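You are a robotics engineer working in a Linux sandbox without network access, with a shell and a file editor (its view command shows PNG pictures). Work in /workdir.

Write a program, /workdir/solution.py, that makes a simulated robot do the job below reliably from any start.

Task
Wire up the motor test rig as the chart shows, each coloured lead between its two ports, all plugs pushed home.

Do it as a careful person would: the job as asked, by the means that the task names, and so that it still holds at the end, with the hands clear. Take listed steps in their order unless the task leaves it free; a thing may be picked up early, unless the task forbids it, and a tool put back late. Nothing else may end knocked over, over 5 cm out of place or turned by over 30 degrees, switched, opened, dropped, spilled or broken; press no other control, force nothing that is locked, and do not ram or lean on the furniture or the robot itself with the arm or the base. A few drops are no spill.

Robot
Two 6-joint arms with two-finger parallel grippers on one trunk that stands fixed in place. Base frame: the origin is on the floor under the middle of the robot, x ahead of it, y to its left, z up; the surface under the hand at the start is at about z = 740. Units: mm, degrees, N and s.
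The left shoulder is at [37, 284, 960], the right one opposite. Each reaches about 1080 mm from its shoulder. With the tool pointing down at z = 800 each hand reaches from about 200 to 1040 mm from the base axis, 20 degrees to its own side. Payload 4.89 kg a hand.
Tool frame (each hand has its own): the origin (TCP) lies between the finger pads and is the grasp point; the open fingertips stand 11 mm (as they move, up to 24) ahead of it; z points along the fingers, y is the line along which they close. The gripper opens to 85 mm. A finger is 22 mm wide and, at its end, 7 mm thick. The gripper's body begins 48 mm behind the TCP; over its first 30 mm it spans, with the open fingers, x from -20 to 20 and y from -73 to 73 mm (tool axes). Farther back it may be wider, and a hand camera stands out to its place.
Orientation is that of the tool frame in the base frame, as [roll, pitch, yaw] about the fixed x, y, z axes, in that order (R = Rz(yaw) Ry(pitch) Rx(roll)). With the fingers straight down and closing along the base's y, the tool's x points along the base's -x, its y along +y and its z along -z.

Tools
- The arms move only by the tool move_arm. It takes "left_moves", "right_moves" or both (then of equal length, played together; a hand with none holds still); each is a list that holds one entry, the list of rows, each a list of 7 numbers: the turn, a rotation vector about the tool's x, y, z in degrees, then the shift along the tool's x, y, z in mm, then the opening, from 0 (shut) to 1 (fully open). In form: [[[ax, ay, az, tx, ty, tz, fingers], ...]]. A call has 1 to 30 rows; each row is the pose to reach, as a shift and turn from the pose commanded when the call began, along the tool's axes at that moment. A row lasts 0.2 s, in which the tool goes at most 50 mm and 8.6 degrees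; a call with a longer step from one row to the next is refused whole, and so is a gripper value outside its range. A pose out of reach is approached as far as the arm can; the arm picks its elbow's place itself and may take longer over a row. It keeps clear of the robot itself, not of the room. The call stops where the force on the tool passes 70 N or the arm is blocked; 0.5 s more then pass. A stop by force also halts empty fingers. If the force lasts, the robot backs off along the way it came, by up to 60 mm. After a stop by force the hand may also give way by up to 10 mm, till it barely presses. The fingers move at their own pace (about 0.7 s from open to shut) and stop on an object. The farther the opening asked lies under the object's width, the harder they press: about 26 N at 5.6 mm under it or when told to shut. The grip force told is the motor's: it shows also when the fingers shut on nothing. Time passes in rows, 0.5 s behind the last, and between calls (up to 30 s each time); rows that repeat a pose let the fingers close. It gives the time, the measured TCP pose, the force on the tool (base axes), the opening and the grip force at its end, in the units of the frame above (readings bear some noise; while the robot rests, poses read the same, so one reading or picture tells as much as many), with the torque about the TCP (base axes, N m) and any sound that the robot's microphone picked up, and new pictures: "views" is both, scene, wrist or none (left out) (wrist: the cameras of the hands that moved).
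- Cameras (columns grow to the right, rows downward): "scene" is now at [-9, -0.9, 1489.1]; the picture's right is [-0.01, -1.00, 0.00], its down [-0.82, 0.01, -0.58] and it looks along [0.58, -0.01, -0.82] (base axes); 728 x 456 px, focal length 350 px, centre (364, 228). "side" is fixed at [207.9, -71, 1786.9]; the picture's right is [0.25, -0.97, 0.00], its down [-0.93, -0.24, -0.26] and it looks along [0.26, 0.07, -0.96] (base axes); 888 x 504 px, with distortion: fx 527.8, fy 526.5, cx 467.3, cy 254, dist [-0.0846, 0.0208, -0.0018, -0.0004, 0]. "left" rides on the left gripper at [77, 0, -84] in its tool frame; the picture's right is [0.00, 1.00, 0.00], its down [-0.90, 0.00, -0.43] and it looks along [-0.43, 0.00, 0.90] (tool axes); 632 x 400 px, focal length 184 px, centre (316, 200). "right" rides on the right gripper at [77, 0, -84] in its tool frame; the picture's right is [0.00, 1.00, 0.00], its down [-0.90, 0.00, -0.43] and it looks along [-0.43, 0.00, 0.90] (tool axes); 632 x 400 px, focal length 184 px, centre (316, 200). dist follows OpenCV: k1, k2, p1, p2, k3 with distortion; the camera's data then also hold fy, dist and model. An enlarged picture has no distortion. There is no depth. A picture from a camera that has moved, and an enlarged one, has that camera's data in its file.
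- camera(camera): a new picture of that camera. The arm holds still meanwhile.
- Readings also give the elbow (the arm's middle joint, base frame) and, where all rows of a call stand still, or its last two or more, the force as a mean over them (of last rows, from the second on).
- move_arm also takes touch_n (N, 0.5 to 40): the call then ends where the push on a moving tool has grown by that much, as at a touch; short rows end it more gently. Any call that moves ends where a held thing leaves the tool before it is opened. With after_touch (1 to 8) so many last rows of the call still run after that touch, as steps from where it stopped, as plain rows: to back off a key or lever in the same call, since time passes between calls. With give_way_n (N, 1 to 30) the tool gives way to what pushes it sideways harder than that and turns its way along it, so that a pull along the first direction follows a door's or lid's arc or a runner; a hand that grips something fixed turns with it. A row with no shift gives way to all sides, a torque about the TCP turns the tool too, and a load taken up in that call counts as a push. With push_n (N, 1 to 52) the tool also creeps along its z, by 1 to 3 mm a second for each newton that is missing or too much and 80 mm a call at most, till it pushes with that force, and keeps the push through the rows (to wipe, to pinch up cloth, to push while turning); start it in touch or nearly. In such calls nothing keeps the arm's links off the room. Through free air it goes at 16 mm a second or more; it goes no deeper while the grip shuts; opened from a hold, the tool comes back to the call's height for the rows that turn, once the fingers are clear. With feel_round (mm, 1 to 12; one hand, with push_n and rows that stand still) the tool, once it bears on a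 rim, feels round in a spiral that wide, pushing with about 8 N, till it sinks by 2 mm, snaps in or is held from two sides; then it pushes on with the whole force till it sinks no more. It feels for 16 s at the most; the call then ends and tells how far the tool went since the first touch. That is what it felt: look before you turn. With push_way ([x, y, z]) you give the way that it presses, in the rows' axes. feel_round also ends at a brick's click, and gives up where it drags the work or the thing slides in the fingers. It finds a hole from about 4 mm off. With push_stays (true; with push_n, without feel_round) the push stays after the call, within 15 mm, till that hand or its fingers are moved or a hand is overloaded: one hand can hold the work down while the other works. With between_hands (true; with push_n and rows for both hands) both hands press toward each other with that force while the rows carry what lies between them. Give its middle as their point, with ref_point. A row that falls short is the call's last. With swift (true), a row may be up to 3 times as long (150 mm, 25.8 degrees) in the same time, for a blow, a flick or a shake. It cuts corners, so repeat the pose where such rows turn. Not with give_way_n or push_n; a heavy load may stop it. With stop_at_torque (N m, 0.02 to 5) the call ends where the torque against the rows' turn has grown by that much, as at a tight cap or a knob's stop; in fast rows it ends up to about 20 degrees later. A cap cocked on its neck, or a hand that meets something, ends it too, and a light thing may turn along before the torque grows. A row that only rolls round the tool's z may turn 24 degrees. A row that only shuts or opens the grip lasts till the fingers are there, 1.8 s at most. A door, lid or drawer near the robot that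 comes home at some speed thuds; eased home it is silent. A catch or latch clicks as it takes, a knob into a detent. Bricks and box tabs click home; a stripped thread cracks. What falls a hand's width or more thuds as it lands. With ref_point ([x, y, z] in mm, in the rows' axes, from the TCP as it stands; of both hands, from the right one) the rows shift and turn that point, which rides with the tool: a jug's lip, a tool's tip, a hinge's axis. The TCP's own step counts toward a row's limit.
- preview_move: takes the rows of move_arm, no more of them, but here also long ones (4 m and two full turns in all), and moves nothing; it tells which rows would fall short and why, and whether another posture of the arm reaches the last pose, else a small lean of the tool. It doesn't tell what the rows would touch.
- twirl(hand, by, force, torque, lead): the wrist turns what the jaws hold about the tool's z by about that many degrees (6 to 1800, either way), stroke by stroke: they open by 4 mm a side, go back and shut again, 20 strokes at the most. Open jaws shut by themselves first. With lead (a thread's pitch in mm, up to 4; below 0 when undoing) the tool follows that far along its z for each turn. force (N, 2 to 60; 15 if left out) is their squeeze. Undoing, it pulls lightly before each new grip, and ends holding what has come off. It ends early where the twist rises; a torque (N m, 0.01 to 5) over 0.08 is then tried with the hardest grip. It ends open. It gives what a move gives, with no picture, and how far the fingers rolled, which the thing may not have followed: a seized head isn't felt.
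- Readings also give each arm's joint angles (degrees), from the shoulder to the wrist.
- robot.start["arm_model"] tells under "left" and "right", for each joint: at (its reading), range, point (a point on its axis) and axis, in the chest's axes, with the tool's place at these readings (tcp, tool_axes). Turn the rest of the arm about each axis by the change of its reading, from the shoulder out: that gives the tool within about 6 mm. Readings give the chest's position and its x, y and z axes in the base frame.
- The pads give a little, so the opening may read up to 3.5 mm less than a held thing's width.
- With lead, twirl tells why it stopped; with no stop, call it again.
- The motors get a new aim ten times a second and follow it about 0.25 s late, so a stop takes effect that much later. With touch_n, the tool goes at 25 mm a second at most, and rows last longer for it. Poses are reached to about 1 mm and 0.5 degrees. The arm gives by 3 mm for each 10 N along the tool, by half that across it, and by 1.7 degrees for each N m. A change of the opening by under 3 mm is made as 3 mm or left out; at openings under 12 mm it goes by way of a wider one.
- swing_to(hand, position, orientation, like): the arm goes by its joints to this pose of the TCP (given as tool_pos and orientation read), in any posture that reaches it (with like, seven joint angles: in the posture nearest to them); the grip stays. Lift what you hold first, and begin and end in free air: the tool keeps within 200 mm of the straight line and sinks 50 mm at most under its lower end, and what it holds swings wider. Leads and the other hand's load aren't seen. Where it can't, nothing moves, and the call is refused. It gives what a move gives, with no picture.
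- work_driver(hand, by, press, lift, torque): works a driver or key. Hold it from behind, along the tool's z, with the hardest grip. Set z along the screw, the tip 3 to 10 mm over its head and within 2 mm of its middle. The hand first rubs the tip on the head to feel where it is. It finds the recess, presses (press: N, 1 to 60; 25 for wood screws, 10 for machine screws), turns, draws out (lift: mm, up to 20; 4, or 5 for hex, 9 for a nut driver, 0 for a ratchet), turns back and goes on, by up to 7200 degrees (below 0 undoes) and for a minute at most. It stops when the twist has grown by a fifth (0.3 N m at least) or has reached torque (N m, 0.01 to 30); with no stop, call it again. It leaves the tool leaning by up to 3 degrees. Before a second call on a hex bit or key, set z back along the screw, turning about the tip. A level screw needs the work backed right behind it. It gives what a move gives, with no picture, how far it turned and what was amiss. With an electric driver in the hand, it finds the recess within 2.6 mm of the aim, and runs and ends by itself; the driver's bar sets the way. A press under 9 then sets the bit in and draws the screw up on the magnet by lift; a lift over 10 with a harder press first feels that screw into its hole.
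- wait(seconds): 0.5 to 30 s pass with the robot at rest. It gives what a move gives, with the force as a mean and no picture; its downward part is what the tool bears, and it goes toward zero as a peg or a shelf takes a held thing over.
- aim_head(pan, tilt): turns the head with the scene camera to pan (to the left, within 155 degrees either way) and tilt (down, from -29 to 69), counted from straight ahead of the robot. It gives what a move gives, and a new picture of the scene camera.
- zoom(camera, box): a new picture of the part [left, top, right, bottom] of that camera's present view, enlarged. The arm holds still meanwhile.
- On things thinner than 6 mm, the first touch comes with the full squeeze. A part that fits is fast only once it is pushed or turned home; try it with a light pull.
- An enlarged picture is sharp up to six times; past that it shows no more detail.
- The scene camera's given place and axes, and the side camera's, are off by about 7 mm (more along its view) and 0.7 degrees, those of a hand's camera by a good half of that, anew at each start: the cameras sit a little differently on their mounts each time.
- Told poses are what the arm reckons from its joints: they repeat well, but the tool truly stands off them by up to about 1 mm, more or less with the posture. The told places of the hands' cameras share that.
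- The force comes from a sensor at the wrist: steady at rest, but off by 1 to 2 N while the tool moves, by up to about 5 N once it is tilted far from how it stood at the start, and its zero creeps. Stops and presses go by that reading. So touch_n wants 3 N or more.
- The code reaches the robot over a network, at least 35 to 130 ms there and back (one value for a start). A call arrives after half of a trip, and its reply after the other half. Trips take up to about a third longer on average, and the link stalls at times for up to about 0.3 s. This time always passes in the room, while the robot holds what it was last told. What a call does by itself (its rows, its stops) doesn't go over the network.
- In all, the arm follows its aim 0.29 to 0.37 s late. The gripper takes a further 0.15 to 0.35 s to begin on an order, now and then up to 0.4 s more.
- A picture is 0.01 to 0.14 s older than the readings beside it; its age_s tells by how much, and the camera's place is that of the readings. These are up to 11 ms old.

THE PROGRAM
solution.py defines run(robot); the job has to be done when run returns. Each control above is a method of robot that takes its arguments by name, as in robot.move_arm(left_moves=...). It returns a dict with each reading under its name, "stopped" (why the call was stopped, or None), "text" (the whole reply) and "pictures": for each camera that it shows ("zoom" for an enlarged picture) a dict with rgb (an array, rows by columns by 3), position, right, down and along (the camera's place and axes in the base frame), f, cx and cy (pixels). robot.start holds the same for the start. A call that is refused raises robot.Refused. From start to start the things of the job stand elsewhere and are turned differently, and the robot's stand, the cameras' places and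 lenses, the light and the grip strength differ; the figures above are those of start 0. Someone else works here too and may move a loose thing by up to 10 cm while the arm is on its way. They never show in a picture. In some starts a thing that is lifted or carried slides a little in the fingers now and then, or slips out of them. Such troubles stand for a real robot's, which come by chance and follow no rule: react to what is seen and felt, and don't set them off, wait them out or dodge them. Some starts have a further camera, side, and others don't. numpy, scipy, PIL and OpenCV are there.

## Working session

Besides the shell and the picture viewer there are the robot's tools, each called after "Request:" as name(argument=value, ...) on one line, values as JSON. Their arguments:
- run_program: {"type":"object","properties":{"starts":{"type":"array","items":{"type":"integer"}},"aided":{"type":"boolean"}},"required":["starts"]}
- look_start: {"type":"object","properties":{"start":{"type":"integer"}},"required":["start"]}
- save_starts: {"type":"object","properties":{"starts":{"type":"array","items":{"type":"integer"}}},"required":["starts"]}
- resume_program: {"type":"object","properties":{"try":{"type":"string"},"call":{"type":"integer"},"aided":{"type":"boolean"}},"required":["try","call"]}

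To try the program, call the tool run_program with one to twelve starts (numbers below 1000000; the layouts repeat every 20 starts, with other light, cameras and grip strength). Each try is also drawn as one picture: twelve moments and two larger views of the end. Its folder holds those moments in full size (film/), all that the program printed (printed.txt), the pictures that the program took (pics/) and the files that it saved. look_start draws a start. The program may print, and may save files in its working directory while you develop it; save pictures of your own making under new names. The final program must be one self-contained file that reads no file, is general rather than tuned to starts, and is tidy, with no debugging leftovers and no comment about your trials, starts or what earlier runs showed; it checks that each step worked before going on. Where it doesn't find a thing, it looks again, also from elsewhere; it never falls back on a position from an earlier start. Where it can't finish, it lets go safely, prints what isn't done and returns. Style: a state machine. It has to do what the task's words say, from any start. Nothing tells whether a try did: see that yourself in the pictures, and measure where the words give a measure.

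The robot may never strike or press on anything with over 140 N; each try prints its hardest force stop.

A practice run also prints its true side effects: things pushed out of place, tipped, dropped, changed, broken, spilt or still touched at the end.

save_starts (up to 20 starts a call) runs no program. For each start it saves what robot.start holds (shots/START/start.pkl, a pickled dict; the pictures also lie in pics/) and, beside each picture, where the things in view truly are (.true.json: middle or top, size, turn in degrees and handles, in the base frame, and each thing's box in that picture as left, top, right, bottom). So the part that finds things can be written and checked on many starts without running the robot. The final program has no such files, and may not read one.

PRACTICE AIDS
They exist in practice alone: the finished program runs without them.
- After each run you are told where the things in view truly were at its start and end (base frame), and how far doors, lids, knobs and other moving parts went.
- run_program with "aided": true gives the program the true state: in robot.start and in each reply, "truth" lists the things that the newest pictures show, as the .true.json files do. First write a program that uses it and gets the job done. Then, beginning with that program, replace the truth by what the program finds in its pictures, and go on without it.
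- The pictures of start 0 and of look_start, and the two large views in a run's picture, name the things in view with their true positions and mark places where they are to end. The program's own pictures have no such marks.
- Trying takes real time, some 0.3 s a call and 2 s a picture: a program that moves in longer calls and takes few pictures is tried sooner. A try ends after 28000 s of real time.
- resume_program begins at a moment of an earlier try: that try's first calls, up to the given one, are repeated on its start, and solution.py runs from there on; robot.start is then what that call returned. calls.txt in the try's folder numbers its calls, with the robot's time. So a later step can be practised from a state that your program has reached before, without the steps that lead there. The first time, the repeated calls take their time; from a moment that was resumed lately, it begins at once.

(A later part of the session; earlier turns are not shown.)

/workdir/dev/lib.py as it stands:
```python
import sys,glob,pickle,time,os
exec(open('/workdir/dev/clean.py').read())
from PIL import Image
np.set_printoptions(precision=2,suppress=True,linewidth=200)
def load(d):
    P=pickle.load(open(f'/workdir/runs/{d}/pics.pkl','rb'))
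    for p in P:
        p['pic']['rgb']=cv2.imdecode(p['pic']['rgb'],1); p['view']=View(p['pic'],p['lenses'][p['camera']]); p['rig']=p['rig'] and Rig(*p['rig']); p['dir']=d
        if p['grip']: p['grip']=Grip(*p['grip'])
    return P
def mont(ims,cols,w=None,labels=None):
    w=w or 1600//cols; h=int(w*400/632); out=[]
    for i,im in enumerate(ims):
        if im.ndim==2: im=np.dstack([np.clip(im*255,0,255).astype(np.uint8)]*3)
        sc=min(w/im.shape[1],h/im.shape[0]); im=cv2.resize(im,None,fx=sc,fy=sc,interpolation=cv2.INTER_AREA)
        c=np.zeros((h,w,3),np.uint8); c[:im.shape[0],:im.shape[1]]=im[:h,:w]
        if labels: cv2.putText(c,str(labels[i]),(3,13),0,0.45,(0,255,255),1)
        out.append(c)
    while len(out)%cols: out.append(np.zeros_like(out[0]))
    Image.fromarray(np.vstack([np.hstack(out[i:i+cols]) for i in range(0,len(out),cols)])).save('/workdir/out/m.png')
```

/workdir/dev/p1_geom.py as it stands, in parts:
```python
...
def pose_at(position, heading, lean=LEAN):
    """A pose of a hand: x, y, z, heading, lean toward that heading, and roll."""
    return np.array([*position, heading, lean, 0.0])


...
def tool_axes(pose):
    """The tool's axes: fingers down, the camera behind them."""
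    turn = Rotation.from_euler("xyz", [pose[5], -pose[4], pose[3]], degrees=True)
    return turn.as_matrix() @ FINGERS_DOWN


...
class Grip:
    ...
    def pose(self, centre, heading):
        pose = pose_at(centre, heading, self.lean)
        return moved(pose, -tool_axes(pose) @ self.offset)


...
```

Request:
run_program(starts=[0,2,4,5,6,8,9,10], aided=true)

```text
start 0: the program ran to its end; ended at 434 s after 259 calls; force stops 0; side effects: none; picture: runs/013_start0/film.png
truly, at the start (base frame, mm): yellow test lead middle [358.0, -163.0, 743.0]; yellow plug middle [447.0, -112.0, 747.0], turned -74.0 degrees; yellow plug middle [461.0, -160.0, 747.0], turned -74.0 degrees; red test lead middle [338.0, 154.0, 743.0]; red plug middle [425.0, 207.0, 747.0], turned -73.0 degrees; red plug middle [440.0, 159.0, 747.0], turned -73.0 degrees; green test lead middle [504.0, -318.0, 743.0]; green plug middle [593.0, -267.0, 747.0], turned -74.0 degrees; green plug middle [606.0, -315.0, 747.0], turned -74.0 degrees; blue test lead middle [409.0, 90.0, 743.0]; blue plug middle [507.0, 119.0, 747.0], turned -88.0 degrees; blue plug middle [509.0, 69.0, 747.0], turned -88.0 degrees; white test lead middle [378.0, -66.0, 743.0]; white plug middle [468.0, -19.0, 747.0], turned -77.0 degrees; white plug middle [480.0, -67.0, 747.0], turned -77.0 degrees; motor test rig middle [619.0, 2.0, 830.0], turned -92.0 degrees
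truly, at the end (base frame, mm): yellow test lead middle [463.0, 156.0, 761.0]; yellow plug middle [559.0, 204.0, 782.0], turned -92.0 degrees; yellow plug middle [556.0, 114.0, 782.0], turned -92.0 degrees; red test lead middle [464.0, 95.0, 762.0]; red plug middle [558.0, 164.0, 782.0], turned -92.0 degrees; red plug middle [553.0, 24.0, 782.0], turned -92.0 degrees; green test lead middle [462.0, 2.0, 761.0]; green plug middle [555.0, 74.0, 782.0], turned -92.0 degrees; green plug middle [550.0, -66.0, 782.0], turned -92.0 degrees; blue test lead middle [459.0, -86.0, 762.0]; blue plug middle [552.0, -16.0, 782.0], turned -92.0 degrees; blue plug middle [547.0, -156.0, 782.0], turned -92.0 degrees; white test lead middle [452.0, -150.0, 762.0]; white plug middle [549.0, -106.0, 782.0], turned -92.0 degrees; white plug middle [546.0, -196.0, 782.0], turned -92.0 degrees
All five leads are wired and pushed home.

start 2: the program ran to its end; ended at 466 s after 277 calls; force stops 0; side effects: none; picture: runs/013_start2/film.png
truly, at the start (base frame, mm): yellow test lead middle [405.0, -89.0, 743.0]; yellow plug middle [503.0, -59.0, 747.0], turned -87.0 degrees; yellow plug middle [506.0, -109.0, 747.0], turned -87.0 degrees; red test lead middle [443.0, 267.0, 743.0]; red plug middle [546.0, 270.0, 747.0], turned -103.0 degrees; red plug middle [535.0, 221.0, 747.0], turned -103.0 degrees; green test lead middle [460.0, -188.0, 743.0]; green plug middle [552.0, -144.0, 747.0], turned -79.0 degrees; green plug middle [562.0, -193.0, 747.0], turned -79.0 degrees; blue test lead middle [391.0, 164.0, 743.0]; blue plug middle [493.0, 168.0, 747.0], turned -102.0 degrees; blue plug middle [483.0, 119.0, 747.0], turned -102.0 degrees; white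 test lead middle [429.0, -15.0, 743.0]; white plug middle [520.0, 33.0, 747.0], turned -77.0 degrees; white plug middle [531.0, -16.0, 747.0], turned -77.0 degrees; motor test rig middle [681.0, 44.0, 830.0], turned -81.0 degrees
truly, at the end (base frame, mm): yellow test lead middle [498.0, 165.0, 761.0]; yellow plug middle [584.0, 231.0, 782.0], turned -81.0 degrees; yellow plug middle [598.0, 142.0, 782.0], turned -81.0 degrees; red test lead middle [511.0, 106.0, 762.0]; red plug middle [590.0, 191.0, 782.0], turned -81.0 degrees; red plug middle [612.0, 53.0, 782.0], turned -81.0 degrees; green test lead middle [527.0, 15.0, 761.0]; green plug middle [604.0, 103.0, 782.0], turned -81.0 degrees; green plug middle [626.0, -36.0, 782.0], turned -81.0 degrees; blue test lead middle [540.0, -73.0, 761.0]; blue plug middle [618.0, 14.0, 782.0], turned -81.0 degrees; blue plug middle [640.0, -124.0, 782.0], turned -81.0 degrees; white test lead middle [546.0, -137.0, 762.0]; white plug middle [632.0, -75.0, 782.0], turned -81.0 degrees; white plug middle [646.0, -164.0, 782.0], turned -81.0 degrees
All five leads are wired and pushed home.

start 4: the program ran to its end; ended at 438 s after 260 calls; force stops 0; side effects: none; picture: runs/013_start4/film.png
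truly, at the start (base frame, mm): yellow test lead middle [437.0, -98.0, 743.0]; yellow plug middle [532.0, -59.0, 747.0], turned -82.0 degrees; yellow plug middle [539.0, -109.0, 747.0], turned -82.0 degrees; red test lead middle [379.0, 247.0, 743.0]; red plug middle [481.0, 246.0, 747.0], turned -105.0 degrees; red plug middle [468.0, 197.0, 747.0], turned -105.0 degrees; green test lead middle [453.0, -234.0, 743.0]; green plug middle [549.0, -198.0, 747.0], turned -83.0 degrees; green plug middle [554.0, -247.0, 747.0], turned -83.0 degrees; blue test lead middle [420.0, 126.0, 743.0]; blue plug middle [521.0, 144.0, 747.0], turned -94.0 degrees; blue plug middle [517.0, 94.0, 747.0], turned -94.0 degrees; white test lead middle [428.0, 51.0, 743.0]; white plug middle [530.0, 47.0, 747.0], turned -107.0 degrees; white plug middle [516.0, -1.0, 747.0], turned -107.0 degrees; motor test rig middle [681.0, 44.0, 830.0], turned -81.0 degrees
truly, at the end (base frame, mm): yellow test lead middle [498.0, 166.0, 761.0]; yellow plug middle [584.0, 231.0, 782.0], turned -81.0 degrees; yellow plug middle [598.0, 142.0, 782.0], turned -81.0 degrees; red test lead middle [512.0, 103.0, 761.0]; red plug middle [590.0, 191.0, 782.0], turned -81.0 degrees; red plug middle [612.0, 53.0, 782.0], turned -81.0 degrees; green test lead middle [526.0, 15.0, 760.0]; green plug middle [604.0, 103.0, 782.0], turned -81.0 degrees; green plug middle [626.0, -36.0, 782.0], turned -81.0 degrees; blue test lead middle [540.0, -72.0, 762.0]; blue plug middle [618.0, 14.0, 782.0], turned -81.0 degrees; blue plug middle [640.0, -124.0, 782.0], turned -81.0 degrees; white test lead middle [546.0, -138.0, 761.0]; white plug middle [632.0, -75.0, 782.0], turned -81.0 degrees; white plug middle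 [646.0, -164.0, 782.0], turned -81.0 degrees
All five leads are wired and pushed home.

start 5: the program ran to its end; ended at 435 s after 259 calls; force stops 0; side effects: none; picture: runs/013_start5/film.png
truly, at the start (base frame, mm): yellow test lead middle [518.0, -171.0, 743.0]; yellow plug middle [602.0, -112.0, 747.0], turned -69.0 degrees; yellow plug middle [620.0, -158.0, 747.0], turned -69.0 degrees; red test lead middle [446.0, 159.0, 743.0]; red plug middle [542.0, 194.0, 747.0], turned -84.0 degrees; red plug middle [548.0, 145.0, 747.0], turned -84.0 degrees; green test lead middle [575.0, -314.0, 743.0]; green plug middle [658.0, -254.0, 747.0], turned -69.0 degrees; green plug middle [676.0, -301.0, 747.0], turned -69.0 degrees; blue test lead middle [541.0, 107.0, 743.0]; blue plug middle [646.0, 104.0, 747.0], turned -114.0 degrees; blue plug middle [625.0, 59.0, 747.0], turned -114.0 degrees; white test lead middle [547.0, -40.0, 743.0]; white plug middle [642.0, -1.0, 747.0], turned -82.0 degrees; white plug middle [649.0, -50.0, 747.0], turned -82.0 degrees
truly, at the end (base frame, mm): yellow test lead middle [597.0, 117.0, 761.0]; yellow plug middle [684.0, 181.0, 782.0], turned -81.0 degrees; yellow plug middle [698.0, 92.0, 782.0], turned -81.0 degrees; red test lead middle [611.0, 55.0, 762.0]; red plug middle [690.0, 142.0, 782.0], turned -81.0 degrees; red plug middle [712.0, 4.0, 782.0], turned -81.0 degrees; green test lead middle [626.0, -34.0, 761.0]; green plug middle [704.0, 53.0, 782.0], turned -81.0 degrees; green plug middle [726.0, -85.0, 782.0], turned -81.0 degrees; blue test lead middle [641.0, -128.0, 762.0]; blue plug middle [718.0, -36.0, 782.0], turned -81.0 degrees; blue plug middle [740.0,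 -174.0, 782.0], turned -81.0 degrees; white test lead middle [646.0, -187.0, 762.0]; white plug middle [732.0, -125.0, 782.0], turned -81.0 degrees; white plug middle [746.0, -214.0, 782.0], turned -81.0 degrees
All five leads are wired and pushed home.

start 6: the program ran to its end; ended at 762 s after 470 calls; force stops 0; side effects: none; picture: runs/013_start6/film.png
truly, at the start (base frame, mm): yellow test lead middle [385.0, -170.0, 743.0]; yellow plug middle [483.0, -138.0, 747.0], turned -86.0 degrees; yellow plug middle [486.0, -188.0, 747.0], turned -86.0 degrees; red test lead middle [382.0, 52.0, 745.0]; red plug middle [444.0, 133.0, 747.0], turned -50.0 degrees; red plug middle [472.0, 100.0, 747.0], turned -49.0 degrees; green test lead middle [417.0, -358.0, 743.0]; green plug middle [483.0, -279.0, 747.0], turned -54.0 degrees; green plug middle [512.0, -320.0, 747.0], turned -54.0 degrees; blue test lead middle [344.0, 27.0, 744.0]; blue plug middle [444.0, 52.0, 747.0], turned -88.0 degrees; blue plug middle [441.0, -13.0, 747.0], turned -101.0 degrees; white test lead middle [394.0, -61.0, 743.0]; white plug middle [494.0, -39.0, 747.0], turned -92.0 degrees; white plug middle [492.0, -89.0, 747.0], turned -92.0 degrees; motor test rig middle [634.0, -40.0, 830.0], turned -84.0 degrees
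truly, at the end (base frame, mm): yellow test lead middle [457.0, 91.0, 761.0]; yellow plug middle [546.0, 151.0, 782.0], turned -84.0 degrees; yellow plug middle [556.0, 62.0, 782.0], turned -84.0 degrees; red test lead middle [468.0, 28.0, 761.0]; red plug middle [550.0, 111.0, 782.0], turned -84.0 degrees; red plug middle [566.0, -28.0, 782.0], turned -84.0 degrees; green test lead middle [477.0, -63.0, 764.0]; green plug middle [560.0, 22.0, 782.0], turned -84.0 degrees; green plug middle [575.0, -117.0, 782.0], turned -84.0 degrees; blue test lead middle [451.0, -161.0, 755.0]; blue plug middle [462.0, -51.0, 747.0], turned -79.0 degrees; blue plug middle [585.0, -207.0, 782.0], turned -84.0 degrees; white test lead middle [490.0, -215.0, 762.0]; white plug middle [580.0, -157.0, 782.0], turned -84.0 degrees; white plug middle [589.0, -246.0, 782.0], turned -84.0 degrees
GRASP: the fingers came down on something
GRASP: the fingers came down on something
GRASP: the fingers came down on something
GRASP: the fingers came down on something
GRASP: the fingers came down on something
GRASP: the fingers came down on something
GRASP: the fingers came down on something
GRASP: the fingers came down on something
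GRASP: the fingers came down on something
GRASP: the fingers came down on something
Not done: the blue lead.

start 8: the program ran to its end; ended at 432 s after 259 calls; force stops 0; side effects: none; picture: runs/013_start8/film.png
truly, at the start (base frame, mm): yellow test lead middle [455.0, -112.0, 743.0]; yellow plug middle [538.0, -52.0, 747.0], turned -68.0 degrees; yellow plug middle [556.0, -98.0, 747.0], turned -68.0 degrees; red test lead middle [395.0, 279.0, 743.0]; red plug middle [498.0, 271.0, 747.0], turned -109.0 degrees; red plug middle [481.0, 223.0, 747.0], turned -109.0 degrees; green test lead middle [528.0, -299.0, 743.0]; green plug middle [595.0, -222.0, 747.0], turned -55.0 degrees; green plug middle [623.0, -263.0, 747.0], turned -55.0 degrees; blue test lead middle [396.0, 93.0, 743.0]; blue plug middle [484.0, 145.0, 747.0], turned -73.0 degrees; blue plug middle [498.0, 97.0, 747.0], turned -73.0 degrees; white test lead middle [456.0, -28.0, 743.0]; white plug middle [529.0, 43.0, 747.0], turned -60.0 degrees; white plug middle [554.0, 0.0, 747.0], turned -60.0 degrees; motor test rig middle [684.0, 56.0, 830.0], turned -85.0 degrees
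truly, at the end (base frame, mm): yellow test lead middle [510.0, 192.0, 761.0]; yellow plug middle [601.0, 250.0, 782.0], turned -85.0 degrees; yellow plug middle [608.0, 160.0, 782.0], turned -85.0 degrees; red test lead middle [519.0, 131.0, 762.0]; red plug middle [604.0, 210.0, 782.0], turned -85.0 degrees; red plug middle [616.0, 71.0, 782.0], turned -86.0 degrees; green test lead middle [528.0, 39.0, 761.0]; green plug middle [612.0, 121.0, 782.0], turned -85.0 degrees; green plug middle [623.0, -19.0, 782.0], turned -85.0 degrees; blue test lead middle [535.0, -50.0, 761.0]; blue plug middle [619.0, 31.0, 782.0], turned -85.0 degrees; blue plug middle [631.0, -109.0, 782.0], turned -85.0 degrees; white test lead middle [536.0, -115.0, 762.0]; white plug middle [627.0, -59.0, 782.0], turned -85.0 degrees; white plug middle [634.0, -149.0, 782.0], turned -85.0 degrees
All five leads are wired and pushed home.

start 9: the program ran to its end; ended at 437 s after 260 calls; force stops 0; side effects: none; picture: runs/013_start9/film.png
truly, at the start (base frame, mm): yellow test lead middle [437.0, -68.0, 743.0]; yellow plug middle [534.0, -37.0, 747.0], turned -86.0 degrees; yellow plug middle [538.0, -87.0, 747.0], turned -86.0 degrees; red test lead middle [396.0, 227.0, 743.0]; red plug middle [496.0, 251.0, 747.0], turned -90.0 degrees; red plug middle [495.0, 201.0, 747.0], turned -90.0 degrees; green test lead middle [573.0, -198.0, 743.0]; green plug middle [675.0, -211.0, 747.0], turned -112.0 degrees; green plug middle [656.0, -257.0, 747.0], turned -112.0 degrees; blue test lead middle [453.0, 144.0, 743.0]; blue plug middle [555.0, 148.0, 747.0], turned -102.0 degrees; blue plug middle [545.0, 99.0, 747.0], turned -102.0 degrees; white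 test lead middle [434.0, 31.0, 743.0]; white plug middle [535.0, 46.0, 747.0], turned -96.0 degrees; white plug middle [529.0, -4.0, 747.0], turned -96.0 degrees
truly, at the end (base frame, mm): yellow test lead middle [511.0, 188.0, 761.0]; yellow plug middle [600.0, 249.0, 782.0], turned -83.0 degrees; yellow plug middle [610.0, 159.0, 782.0], turned -84.0 degrees; red test lead middle [521.0, 127.0, 762.0]; red plug middle [604.0, 209.0, 782.0], turned -83.0 degrees; red plug middle [620.0, 70.0, 782.0], turned -84.0 degrees; green test lead middle [533.0, 35.0, 761.0]; green plug middle [614.0, 120.0, 782.0], turned -83.0 degrees; green plug middle [630.0, -19.0, 782.0], turned -84.0 degrees; blue test lead middle [542.0, -52.0, 762.0]; blue plug middle [624.0, 30.0, 782.0], turned -83.0 degrees; blue plug middle [640.0, -109.0, 782.0], turned -84.0 degrees; white test lead middle [545.0, -118.0, 762.0]; white plug middle [634.0, -59.0, 782.0], turned -84.0 degrees; white plug middle [645.0, -149.0, 782.0], turned -84.0 degrees
All five leads are wired and pushed home.

start 10: the program ran to its end; ended at 494 s after 277 calls; force stops 0; side effects: none; picture: runs/013_start10/film.png
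truly, at the start (base frame, mm): yellow test lead middle [511.0, -145.0, 743.0]; yellow plug middle [609.0, -111.0, 747.0], turned -85.0 degrees; yellow plug middle [613.0, -161.0, 747.0], turned -85.0 degrees; red test lead middle [498.0, 245.0, 743.0]; red plug middle [599.0, 265.0, 747.0], turned -93.0 degrees; red plug middle [596.0, 215.0, 747.0], turned -93.0 degrees; green test lead middle [504.0, -305.0, 743.0]; green plug middle [568.0, -225.0, 747.0], turned -53.0 degrees; green plug middle [598.0, -265.0, 747.0], turned -53.0 degrees; blue test lead middle [488.0, 49.0, 743.0]; blue plug middle [575.0, 102.0, 747.0], turned -73.0 degrees; blue plug middle [590.0, 54.0, 747.0], turned -73.0 degrees; white test lead middle [477.0, -30.0, 743.0]; white plug middle [573.0, 5.0, 747.0], turned -84.0 degrees; white plug middle [578.0, -44.0, 747.0], turned -84.0 degrees; motor test rig middle [731.0, -6.0, 830.0], turned -81.0 degrees
truly, at the end (base frame, mm): yellow test lead middle [548.0, 115.0, 761.0]; yellow plug middle [634.0, 181.0, 782.0], turned -81.0 degrees; yellow plug middle [648.0, 92.0, 782.0], turned -81.0 degrees; red test lead middle [561.0, 56.0, 762.0]; red plug middle [640.0, 141.0, 782.0], turned -81.0 degrees; red plug middle [662.0, 3.0, 782.0], turned -81.0 degrees; green test lead middle [576.0, -34.0, 761.0]; green plug middle [654.0, 53.0, 782.0], turned -81.0 degrees; green plug middle [676.0, -86.0, 782.0], turned -81.0 degrees; blue test lead middle [591.0, -124.0, 760.0]; blue plug middle [668.0, -36.0, 782.0], turned -81.0 degrees; blue plug middle [690.0, -174.0, 782.0], turned -81.0 degrees; white test lead middle [598.0, -191.0, 760.0]; white plug middle [682.0, -125.0, 782.0], turned -81.0 degrees; white plug middle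 [696.0, -214.0, 782.0], turned -81.0 degrees
CARRY: the left arm stopped short (None)
All five leads are wired and pushed home.
```

```bash
cd /workdir; grep -v "^  #" runs/013_start6/log.txt | grep -E "rig|job|SETB|^[A-Z]|grasp\?" | grep -vE "^(LOOK|CHECK|PLAN|CARRY|RECOVER|INSPECT|ALIGN)" | sed 's/array//; s/np.float64//g' | cut -c1-210 | sed -n 1,75p; echo; grep -B6 -A6 "SETBACK" runs/013_start10/log.txt | cut -c1-250
```

```text
SURVEY
CALIBRATE
   rig [579.3 -45.4   6.4] r(191,117,34|0.96) r(155,93,35|0.90) g(-266,99,29|0.93) g(-223,124,28|0.92) b(49,137,-17|0.94) b(113,127,-3|0.82) y(-131,111,-2|0.86) y(-81,109,-2|0.86) w(-32,93,-8|0.93) w(17,86,-7|0
   grasp? (26, ([ 0., 15.]), '', 0.0, 0.86)
   grasp? (26, ([ 0., 15.]), '', 0.0, 0.86)
   job yellow None ((300.0), (100.0)) fly [-130.8  111.4  746.5]
GRASP
   grasp? (26, ([ 0., 15.]), '', 0.0, 0.86)
   grasp? (26, ([ 0., 15.]), '', 0.01, 1.0)
LAY
   rig [579.3 -45.4   6.4] r(191,118,34|0.96) r(155,93,34|0.91) g(-223,123,28|0.93) g(-266,99,29|0.93) b(49,137,-17|0.94) b(113,127,-3|0.83) y(392,123,28|0.90) y(299,101,6|0.81) w(-32,93,-8|0.93) w(17,86,-8|0.9
   grasp? (26, ([ 0., 15.]), '', 0.0, 0.93)
   grasp? (26, ([ 0., 15.]), '', 0.0, 0.9)
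   job white 9 None  [-32.4  93.1 746.5]
GRASP
   grasp? (26, ([ 0., 15.]), '', 0.0, 0.93)
   grasp? (26, ([ 0., 15.]), '', 0.0, 0.99)
INSERT
   rig [579.3 -45.4   6.4] r(191,117,34|0.96) r(155,93,34|0.91) g(-266,99,29|0.93) g(-224,123,27|0.87) b(49,137,-17|0.94) b(113,127,-3|0.82) y(392,123,28|0.89) y(299,101,6|0.82) w(-34,108,62|0.85)
   grasp? (26, ([ 0., 15.]), '', 0.0, 0.85)
   job white 7 None  [-34.  107.6 746.5]
GRASP
   grasp? (26, ([ 0., 15.]), '', 0.0, 0.85)
   grasp? (26, ([ 0., 15.]), '', 0.0, 0.89)
INSERT
   rig [579.3 -45.4   6.4] r(191,118,34|0.96) r(155,93,35|0.91) g(-223,123,29|0.93) g(-267,99,28|0.92) b(49,137,-17|0.93) b(112,127,-3|0.82) y(392,123,28|0.90) y(299,101,6|0.82)
   grasp? (26, ([ 0., 15.]), '', 0.0, 0.93)
   grasp? (23, ([ 0., 15.]), '', 0.59, 0.82)
   job blue 8 None  [ 48.9 136.6 746.5]
GRASP
   grasp? (26, ([ 0., 15.]), '', 0.0, 0.93)
   grasp? (26, ([ 0., 15.]), '', 0.0, 0.99)
INSERT
   rig [579.3 -45.4   6.4] r(-13,176,99|0.89) r(-2,125,97|0.79) g(-266,99,29|0.93) g(-223,123,29|0.92) b(-12,104,59|0.74) y(392,123,28|0.90) y(299,101,6|0.82)
   grasp? (23, ([ 0., 15.]), '', 1.28, 0.74)
   job blue 5 None  [-11.8 103.9 746.5]
GRASP
   grasp? (23, ([ 0., 15.]), '', 1.28, 0.74)
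   grasp? (23, ([ 0., 15.]), '', 1.03, 0.88)
SETBACK the fingers came down on something
   rig [579.3 -45.4   6.4] r(-13,176,99|0.88) r(-2,125,96|0.80) g(-266,99,29|0.93) g(-223,123,29|0.93) b(-12,104,60|0.75) y(392,123,28|0.89) y(299,101,6|0.82)
   grasp? (22, ([12., 15.]), 'rough', 1.81, 0.75)
   job blue 5 None  [-11.8 103.9 746.5]
GRASP
   grasp? (22, ([12., 15.]), 'rough', 1.81, 0.75)
   grasp? (23, ([ 0., 15.]), '', 1.71, 0.99)
   grasp? (23, ([ 0., 15.]), '', 1.77, 0.95)
SETBACK the fingers came down on something
   rig [579.3 -45.4   6.4] r(-14,176,99|0.89) r(-2,125,96|0.80) g(-266,99,29|0.93) g(-223,123,28|0.93) b(-12,104,60|0.76) y(392,123,28|0.90) y(299,101,6|0.83)
   grasp? (22, ([12., 15.]), 'rough', 1.72, 0.76)
   job blue 5 None  [-11.8 103.9 746.5]
GRASP
   grasp? (22, ([12., 15.]), 'rough', 1.72, 0.76)
   grasp? (22, ([12., 15.]), 'rough', 1.77, 1.0)
LAY
   rig [579.3 -45.4   6.4] r(113,216,58|0.96) r(24,130,9|0.91) g(-266,99,29|0.93) g(-223,123,29|0.92) b(38,148,45|0.71) y(392,123,28|0.89) y(299,101,6|0.81)
   grasp? (23, ([ 0., 15.]), '', 0.99, 0.71)
   job blue 5 None  [ 37.6 147.6 746.5]
GRASP
   grasp? (23, ([ 0., 15.]), '', 0.99, 0.71)
   grasp? (23, ([ 0., 15.]), '', 1.53, 0.85)
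SETBACK the fingers came down on something
   rig [579.3 -45.4   6.4] r(113,216,58|0.96) r(24,129,9|0.87) g(-266,99,29|0.92) g(-223,123,29|0.92) b(37,147,47|0.79) y(392,123,28|0.89) y(299,101,6|0.82)
   grasp? (20, ([ 0., 15.]), 'rough', 1.57, 0.79)
   job blue 5 None  [ 37.2 146.6 746.5]
GRASP
   grasp? (20, ([ 0., 15.]), 'rough', 1.57, 0.79)
   grasp? (20, ([ 0., 15.]), 'rough', 1.58, 0.9)
LAY
   rig [579.3 -45.4   6.4] r(7,132,-7|0.97) r(116,215,55|0.96) g(-266,99,28|0.93) g(-223,123,29|0.92) b(32,145,31|0.95) y(392,123,28|0.89) y(299,101,6|0.81)
   grasp? (32, ([24., 27.]), '', 1.06, 0.95)
   job blue 5 None  [ 32.1 145.3 746.5]
GRASP
   grasp? (32, ([24., 27.]), '', 1.06, 0.95)
   grasp? (23, ([ 0., 15.]), '', 1.35, 0.93)

  #26 t=41.9 l n=3  [-240.8  126.1  789.2] F [1.0, 0.0, -1.1] w 26.0 0.0  
  #27 t=43.9 l n=6 {'touch_n': 6} [-240.4  126.8  766.7] F [0.8, -0.7, 0.0] w 26.0 0.0  
  #28 t=45.9 l n=4  [-240.4  126.9  767. ] F [0.8, -0.8, 0.7] w 13.6 42.1  
   grip [-2.8 -0.  21.9] 15.0
CARRY
  #29 t=49.8 l n=16  [-236.5  119.7 1087. ] F [0.9, 0.8, -1.1] w 13.6 41.6  
SETBACK the left arm stopped short (None)
RECOVER
  #30 t=50.8 l n=1  [-236.4  119.6 1087.2] F [1.0, 0.3, -1.1] w 13.6 41.2  
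LAY
  #31 t=55.4 l n=19  [-236.5  119.4  785. ] F [0.6, 0.5, 0.1] w 13.6 41.5  
  #32 t=57.2 l n=5 {'touch_n': 5} [-236.6  119.4  768.3] F [0.3, 0.3, -0.8] w 13.6 41.9  
  #33 t=59.2 l n=4  [-236.6  119.4  768.2] F [0.4, 0.3, -0.9] w 22.3 0.1  
```

```bash
cd /workdir && python - <<'EOF'
exec(open('/workdir/dev/lib.py').read())
P=[p for p in load('013_start6') if p['state'] in('look','grasp')][:24]
mont([p['pic']['rgb'] for p in P],4,labels=[p['n'] for p in P])
EOF
```

```text
(no output)
```

View /workdir/out/m.png

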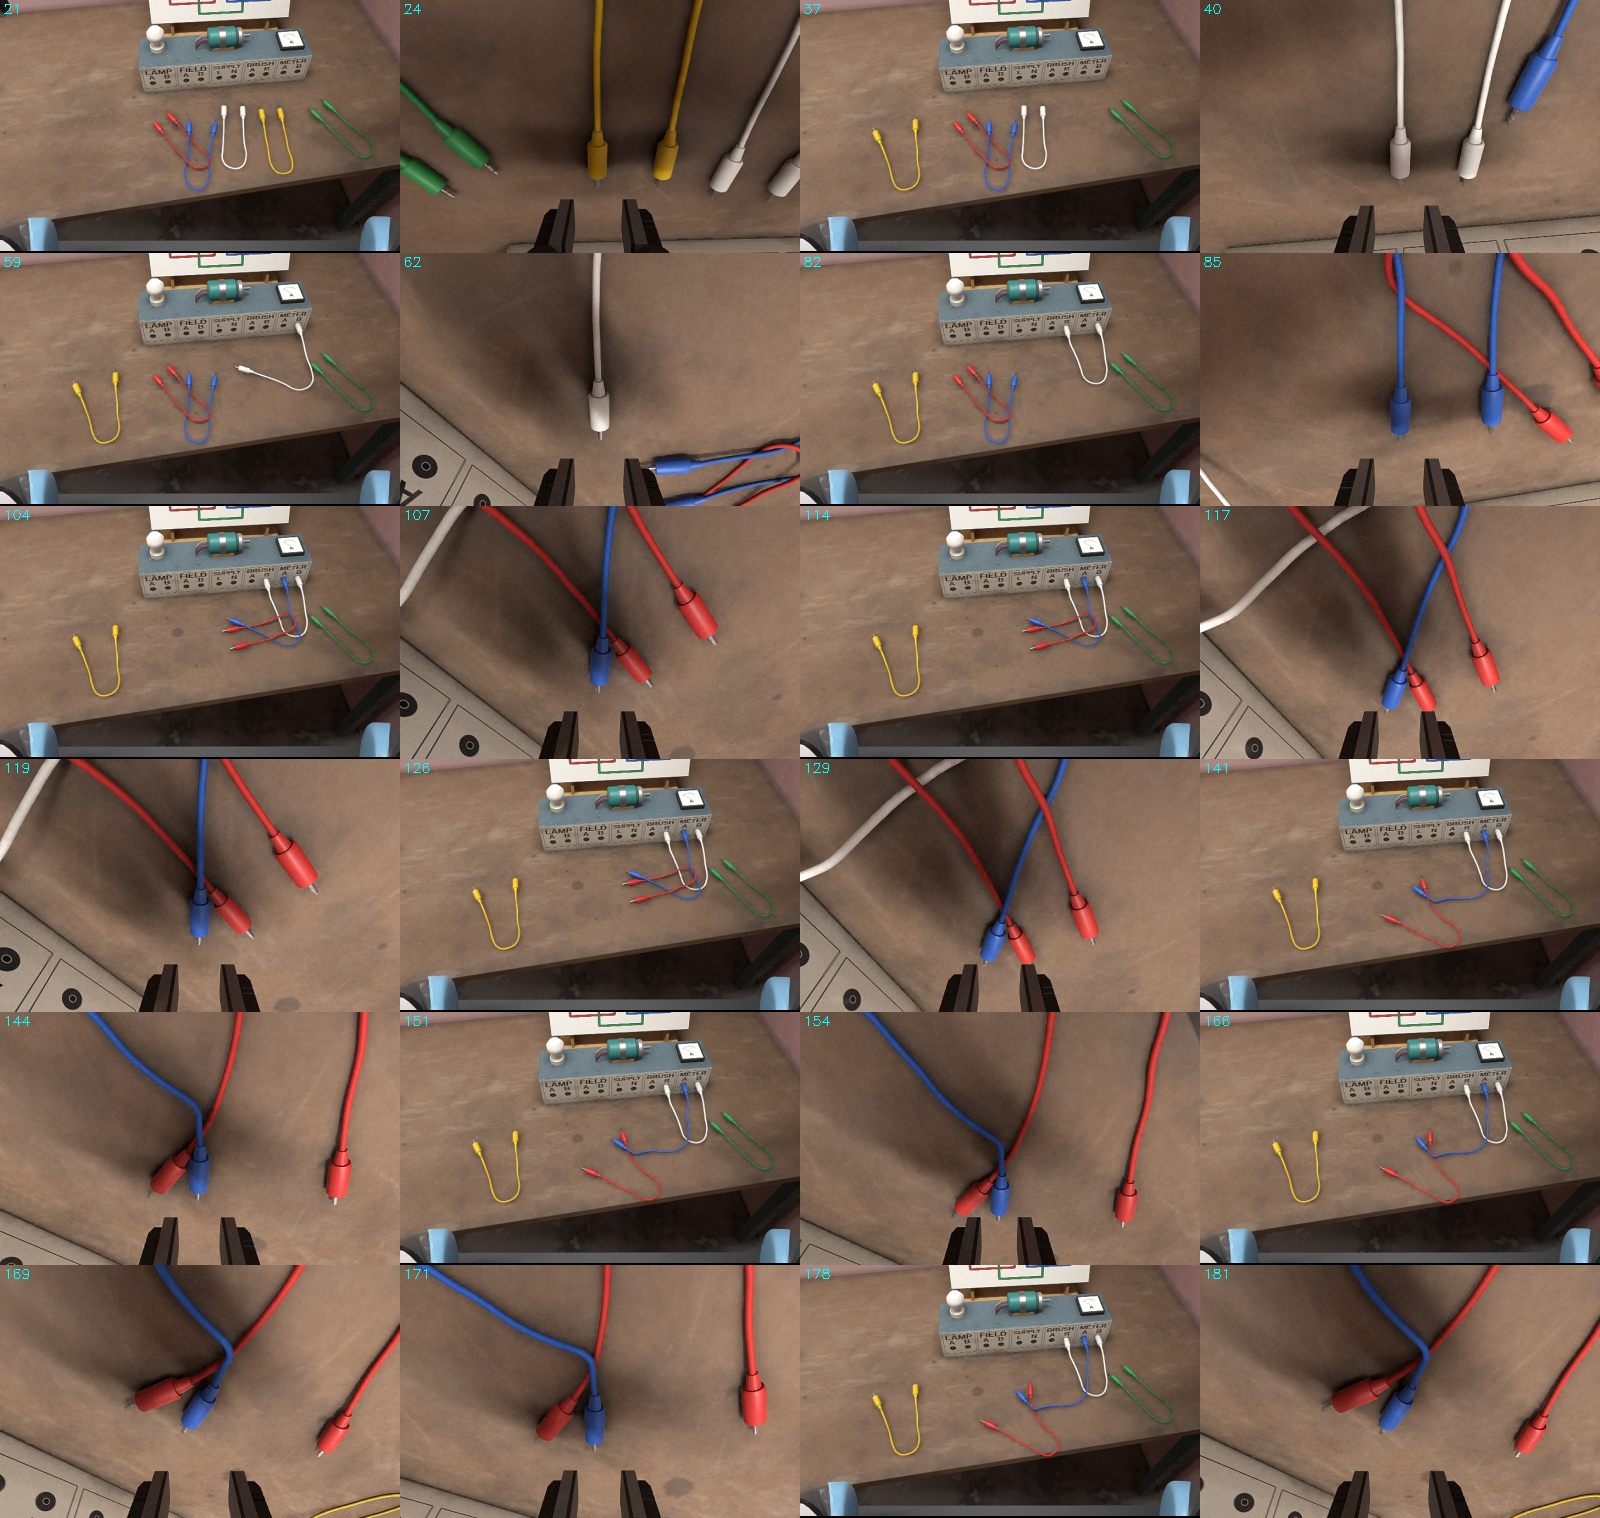

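```bash
cd /workdir && cat > dev/reach.py <<'EOF'
exec(open('/workdir/dev/lib.py').read())
S=pickle.load(open('shots/0/start.pkl','rb')); M=S['arm_model']['left']
J=M['joints'] if 'joints' in M else M
print([ (j['at'],j['range'],np.round(j['point']),np.round(j['axis'],2)) for j in J])
def fk(q):
    R=np.eye(3); t=np.zeros(3)
    for j,a in zip(J,q):
        r=Rotation.from_rotvec(np.array(j['axis'])*(a-j['at']),degrees=True).as_matrix(); p=np.array(j['point'])
        t=t+R@(p-r@p); R=R@r
    return R@np.array(M['tcp'])+t+[0,0,960],R@np.array(M['tool_axes']).T
q0=np.array([j['at'] for j in J],float); print(fk(q0))
lo=np.array([j['range'][0] for j in J],float)-1e-3; hi=np.array([j['range'][1] for j in J],float)+1e-3
def ok(pose,q):
    def f(q):
        p,R=fk(q); return np.concatenate([p-pose[:3],200*Rotation.from_matrix(R.T@tool_axes(pose)).as_rotvec()])
    r=least_squares(f,q,bounds=(lo,hi),max_nfev=60); return np.abs(r.fun).max()<1,r.x
for z in (767,830,970,1087,1137):
  out=[]
  for x,h,lean in ((450,0,15),(650,0,15),(650,60,15),(650,-60,15)):
    q=q0.copy(); y=200
    while True:
        good,q2=ok(pose_at((x,y,z),h,lean),q)
        if not good: break
        q=q2; y-=15
    out.append(f"x{x} h{h}: y={y+15} stretch {np.hypot(x-60,y+15-420):.0f}")
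  print(z,out)
EOF
python dev/reach.py 2>&1 | cut -c1-600
```

```text
Traceback (most recent call last):
  File "/workdir/dev/reach.py", line 4, in <module>
    print([ (j['at'],j['range'],np.round(j['point']),np.round(j['axis'],2)) for j in J])
             ~^^^^^^
TypeError: string indices must be integers, not 'str'
```

```bash
cd /workdir && python - <<'EOF'
exec(open('/workdir/dev/lib.py').read())
ims=[]
for s in range(20):
    S=pickle.load(open(f'shots/{s}/start.pkl','rb')); ims.append(cv2.resize(S['pictures']['scene']['rgb'][110:310,190:560],None,fx=2,fy=2))
mont(ims,4,w=380,labels=range(20))
EOF
```

```text
(no output)
```

View /workdir/out/m.png

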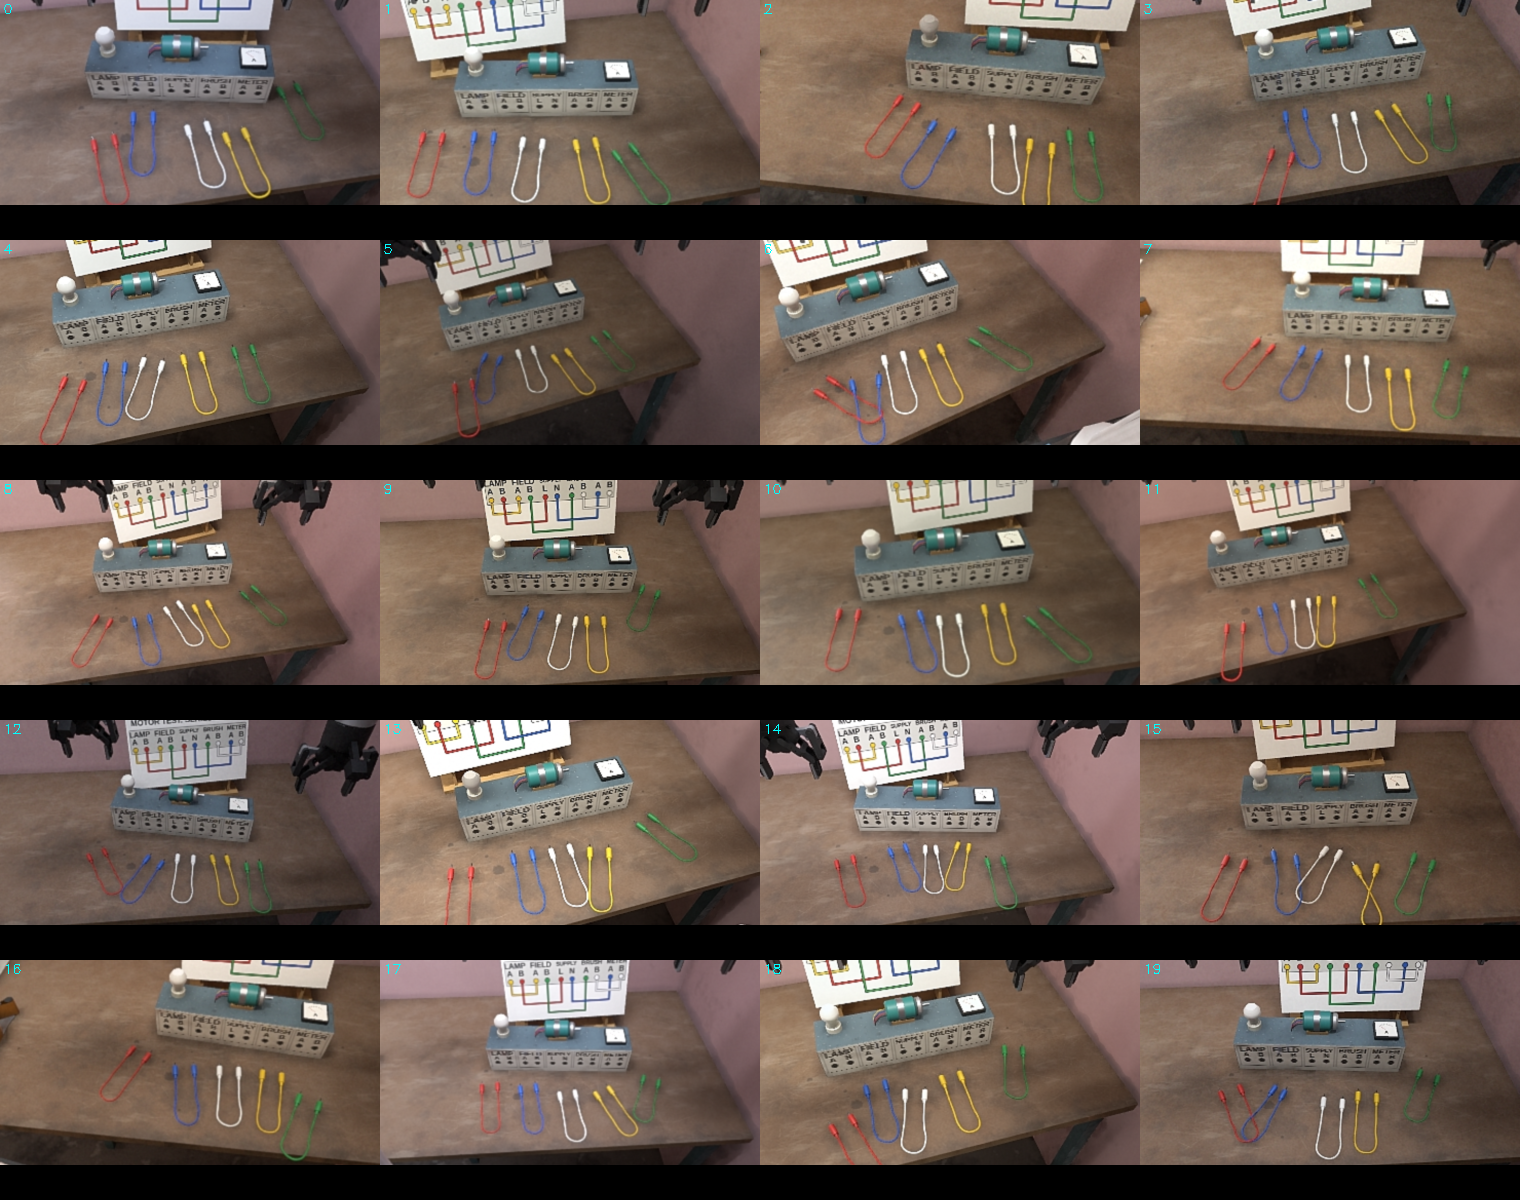

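```bash
cd /workdir && python - <<'EOF'
import pickle
S=pickle.load(open('shots/0/start.pkl','rb')); print(S['arm_model']['left'])
EOF
```

```text
{'at': [9.47, 0.12, 0.0, 97.55, 97.68, 90.01, 9.43], 'range': [[-170.0, 170.0], [-95.0, 112.0], [0.0, 0.0], [2.0, 164.0], [-66.0, 273.0], [-170.0, 170.0], [-175.0, 175.0]], 'point': [[60.0, 420.0, 0.0], [37.3, 283.9, 0.0], [37.3, 283.9, 0.0], [59.8, 412.9, 425.0], [443.0, 349.0, 372.7], [422.1, 223.8, 372.7], [520.7, 207.3, 272.7]], 'axis': [[0.0, 0.0, -1.0], [0.1645, 0.9864, 0.0], [0.0, 0.0, 0.0], [0.1645, 0.9864, 0.0], [-0.1645, -0.9864, 0.0], [0.9864, -0.1645, 0.0002], [-0.0002, -0.0001, 1.0]], 'slides': [False, False, False, False, False, False, False], 'tcp': [520.8, 207.3, 130.7], 'tool_axes': [[-1.0, 0.0007, -0.0002], [0.0007, 1.0, 0.0001], [0.0002, 0.0001, -1.0]]}
```

```bash
cd /workdir && sed -i "s/^J=M.*/J=[dict(at=a,range=r,point=p,axis=x) for a,r,p,x in zip(M['at'],M['range'],M['point'],M['axis'])]/; /^print(\[ /d" dev/reach.py && python dev/reach.py 2>&1 | cut -c1-600
```

```text
(array([ 520.8,  207.3, 1090.7]), array([[-1.,  0.,  0.],
       [ 0.,  1.,  0.],
       [-0.,  0., -1.]]))
767 ['x450 h0: y=-310 stretch 828', 'x650 h0: y=215 stretch 625', 'x650 h60: y=-145 stretch 817', 'x650 h-60: y=215 stretch 625']
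830 ['x450 h0: y=215 stretch 441', 'x650 h0: y=215 stretch 625', 'x650 h60: y=-130 stretch 807', 'x650 h-60: y=215 stretch 625']
970 ['x450 h0: y=-280 stretch 801', 'x650 h0: y=-190 stretch 849', 'x650 h60: y=-70 stretch 767', 'x650 h-60: y=215 stretch 625']
1087 ['x450 h0: y=-235 stretch 762', 'x650 h0: y=-130 stretch 807', 'x650 h60: y=215 stretch 625', 'x650 h-60: y=-130 stretch 807']
1137 ['x450 h0: y=-190 stretch 724', 'x650 h0: y=215 stretch 625', 'x650 h60: y=215 stretch 625', 'x650 h-60: y=215 stretch 625']
```

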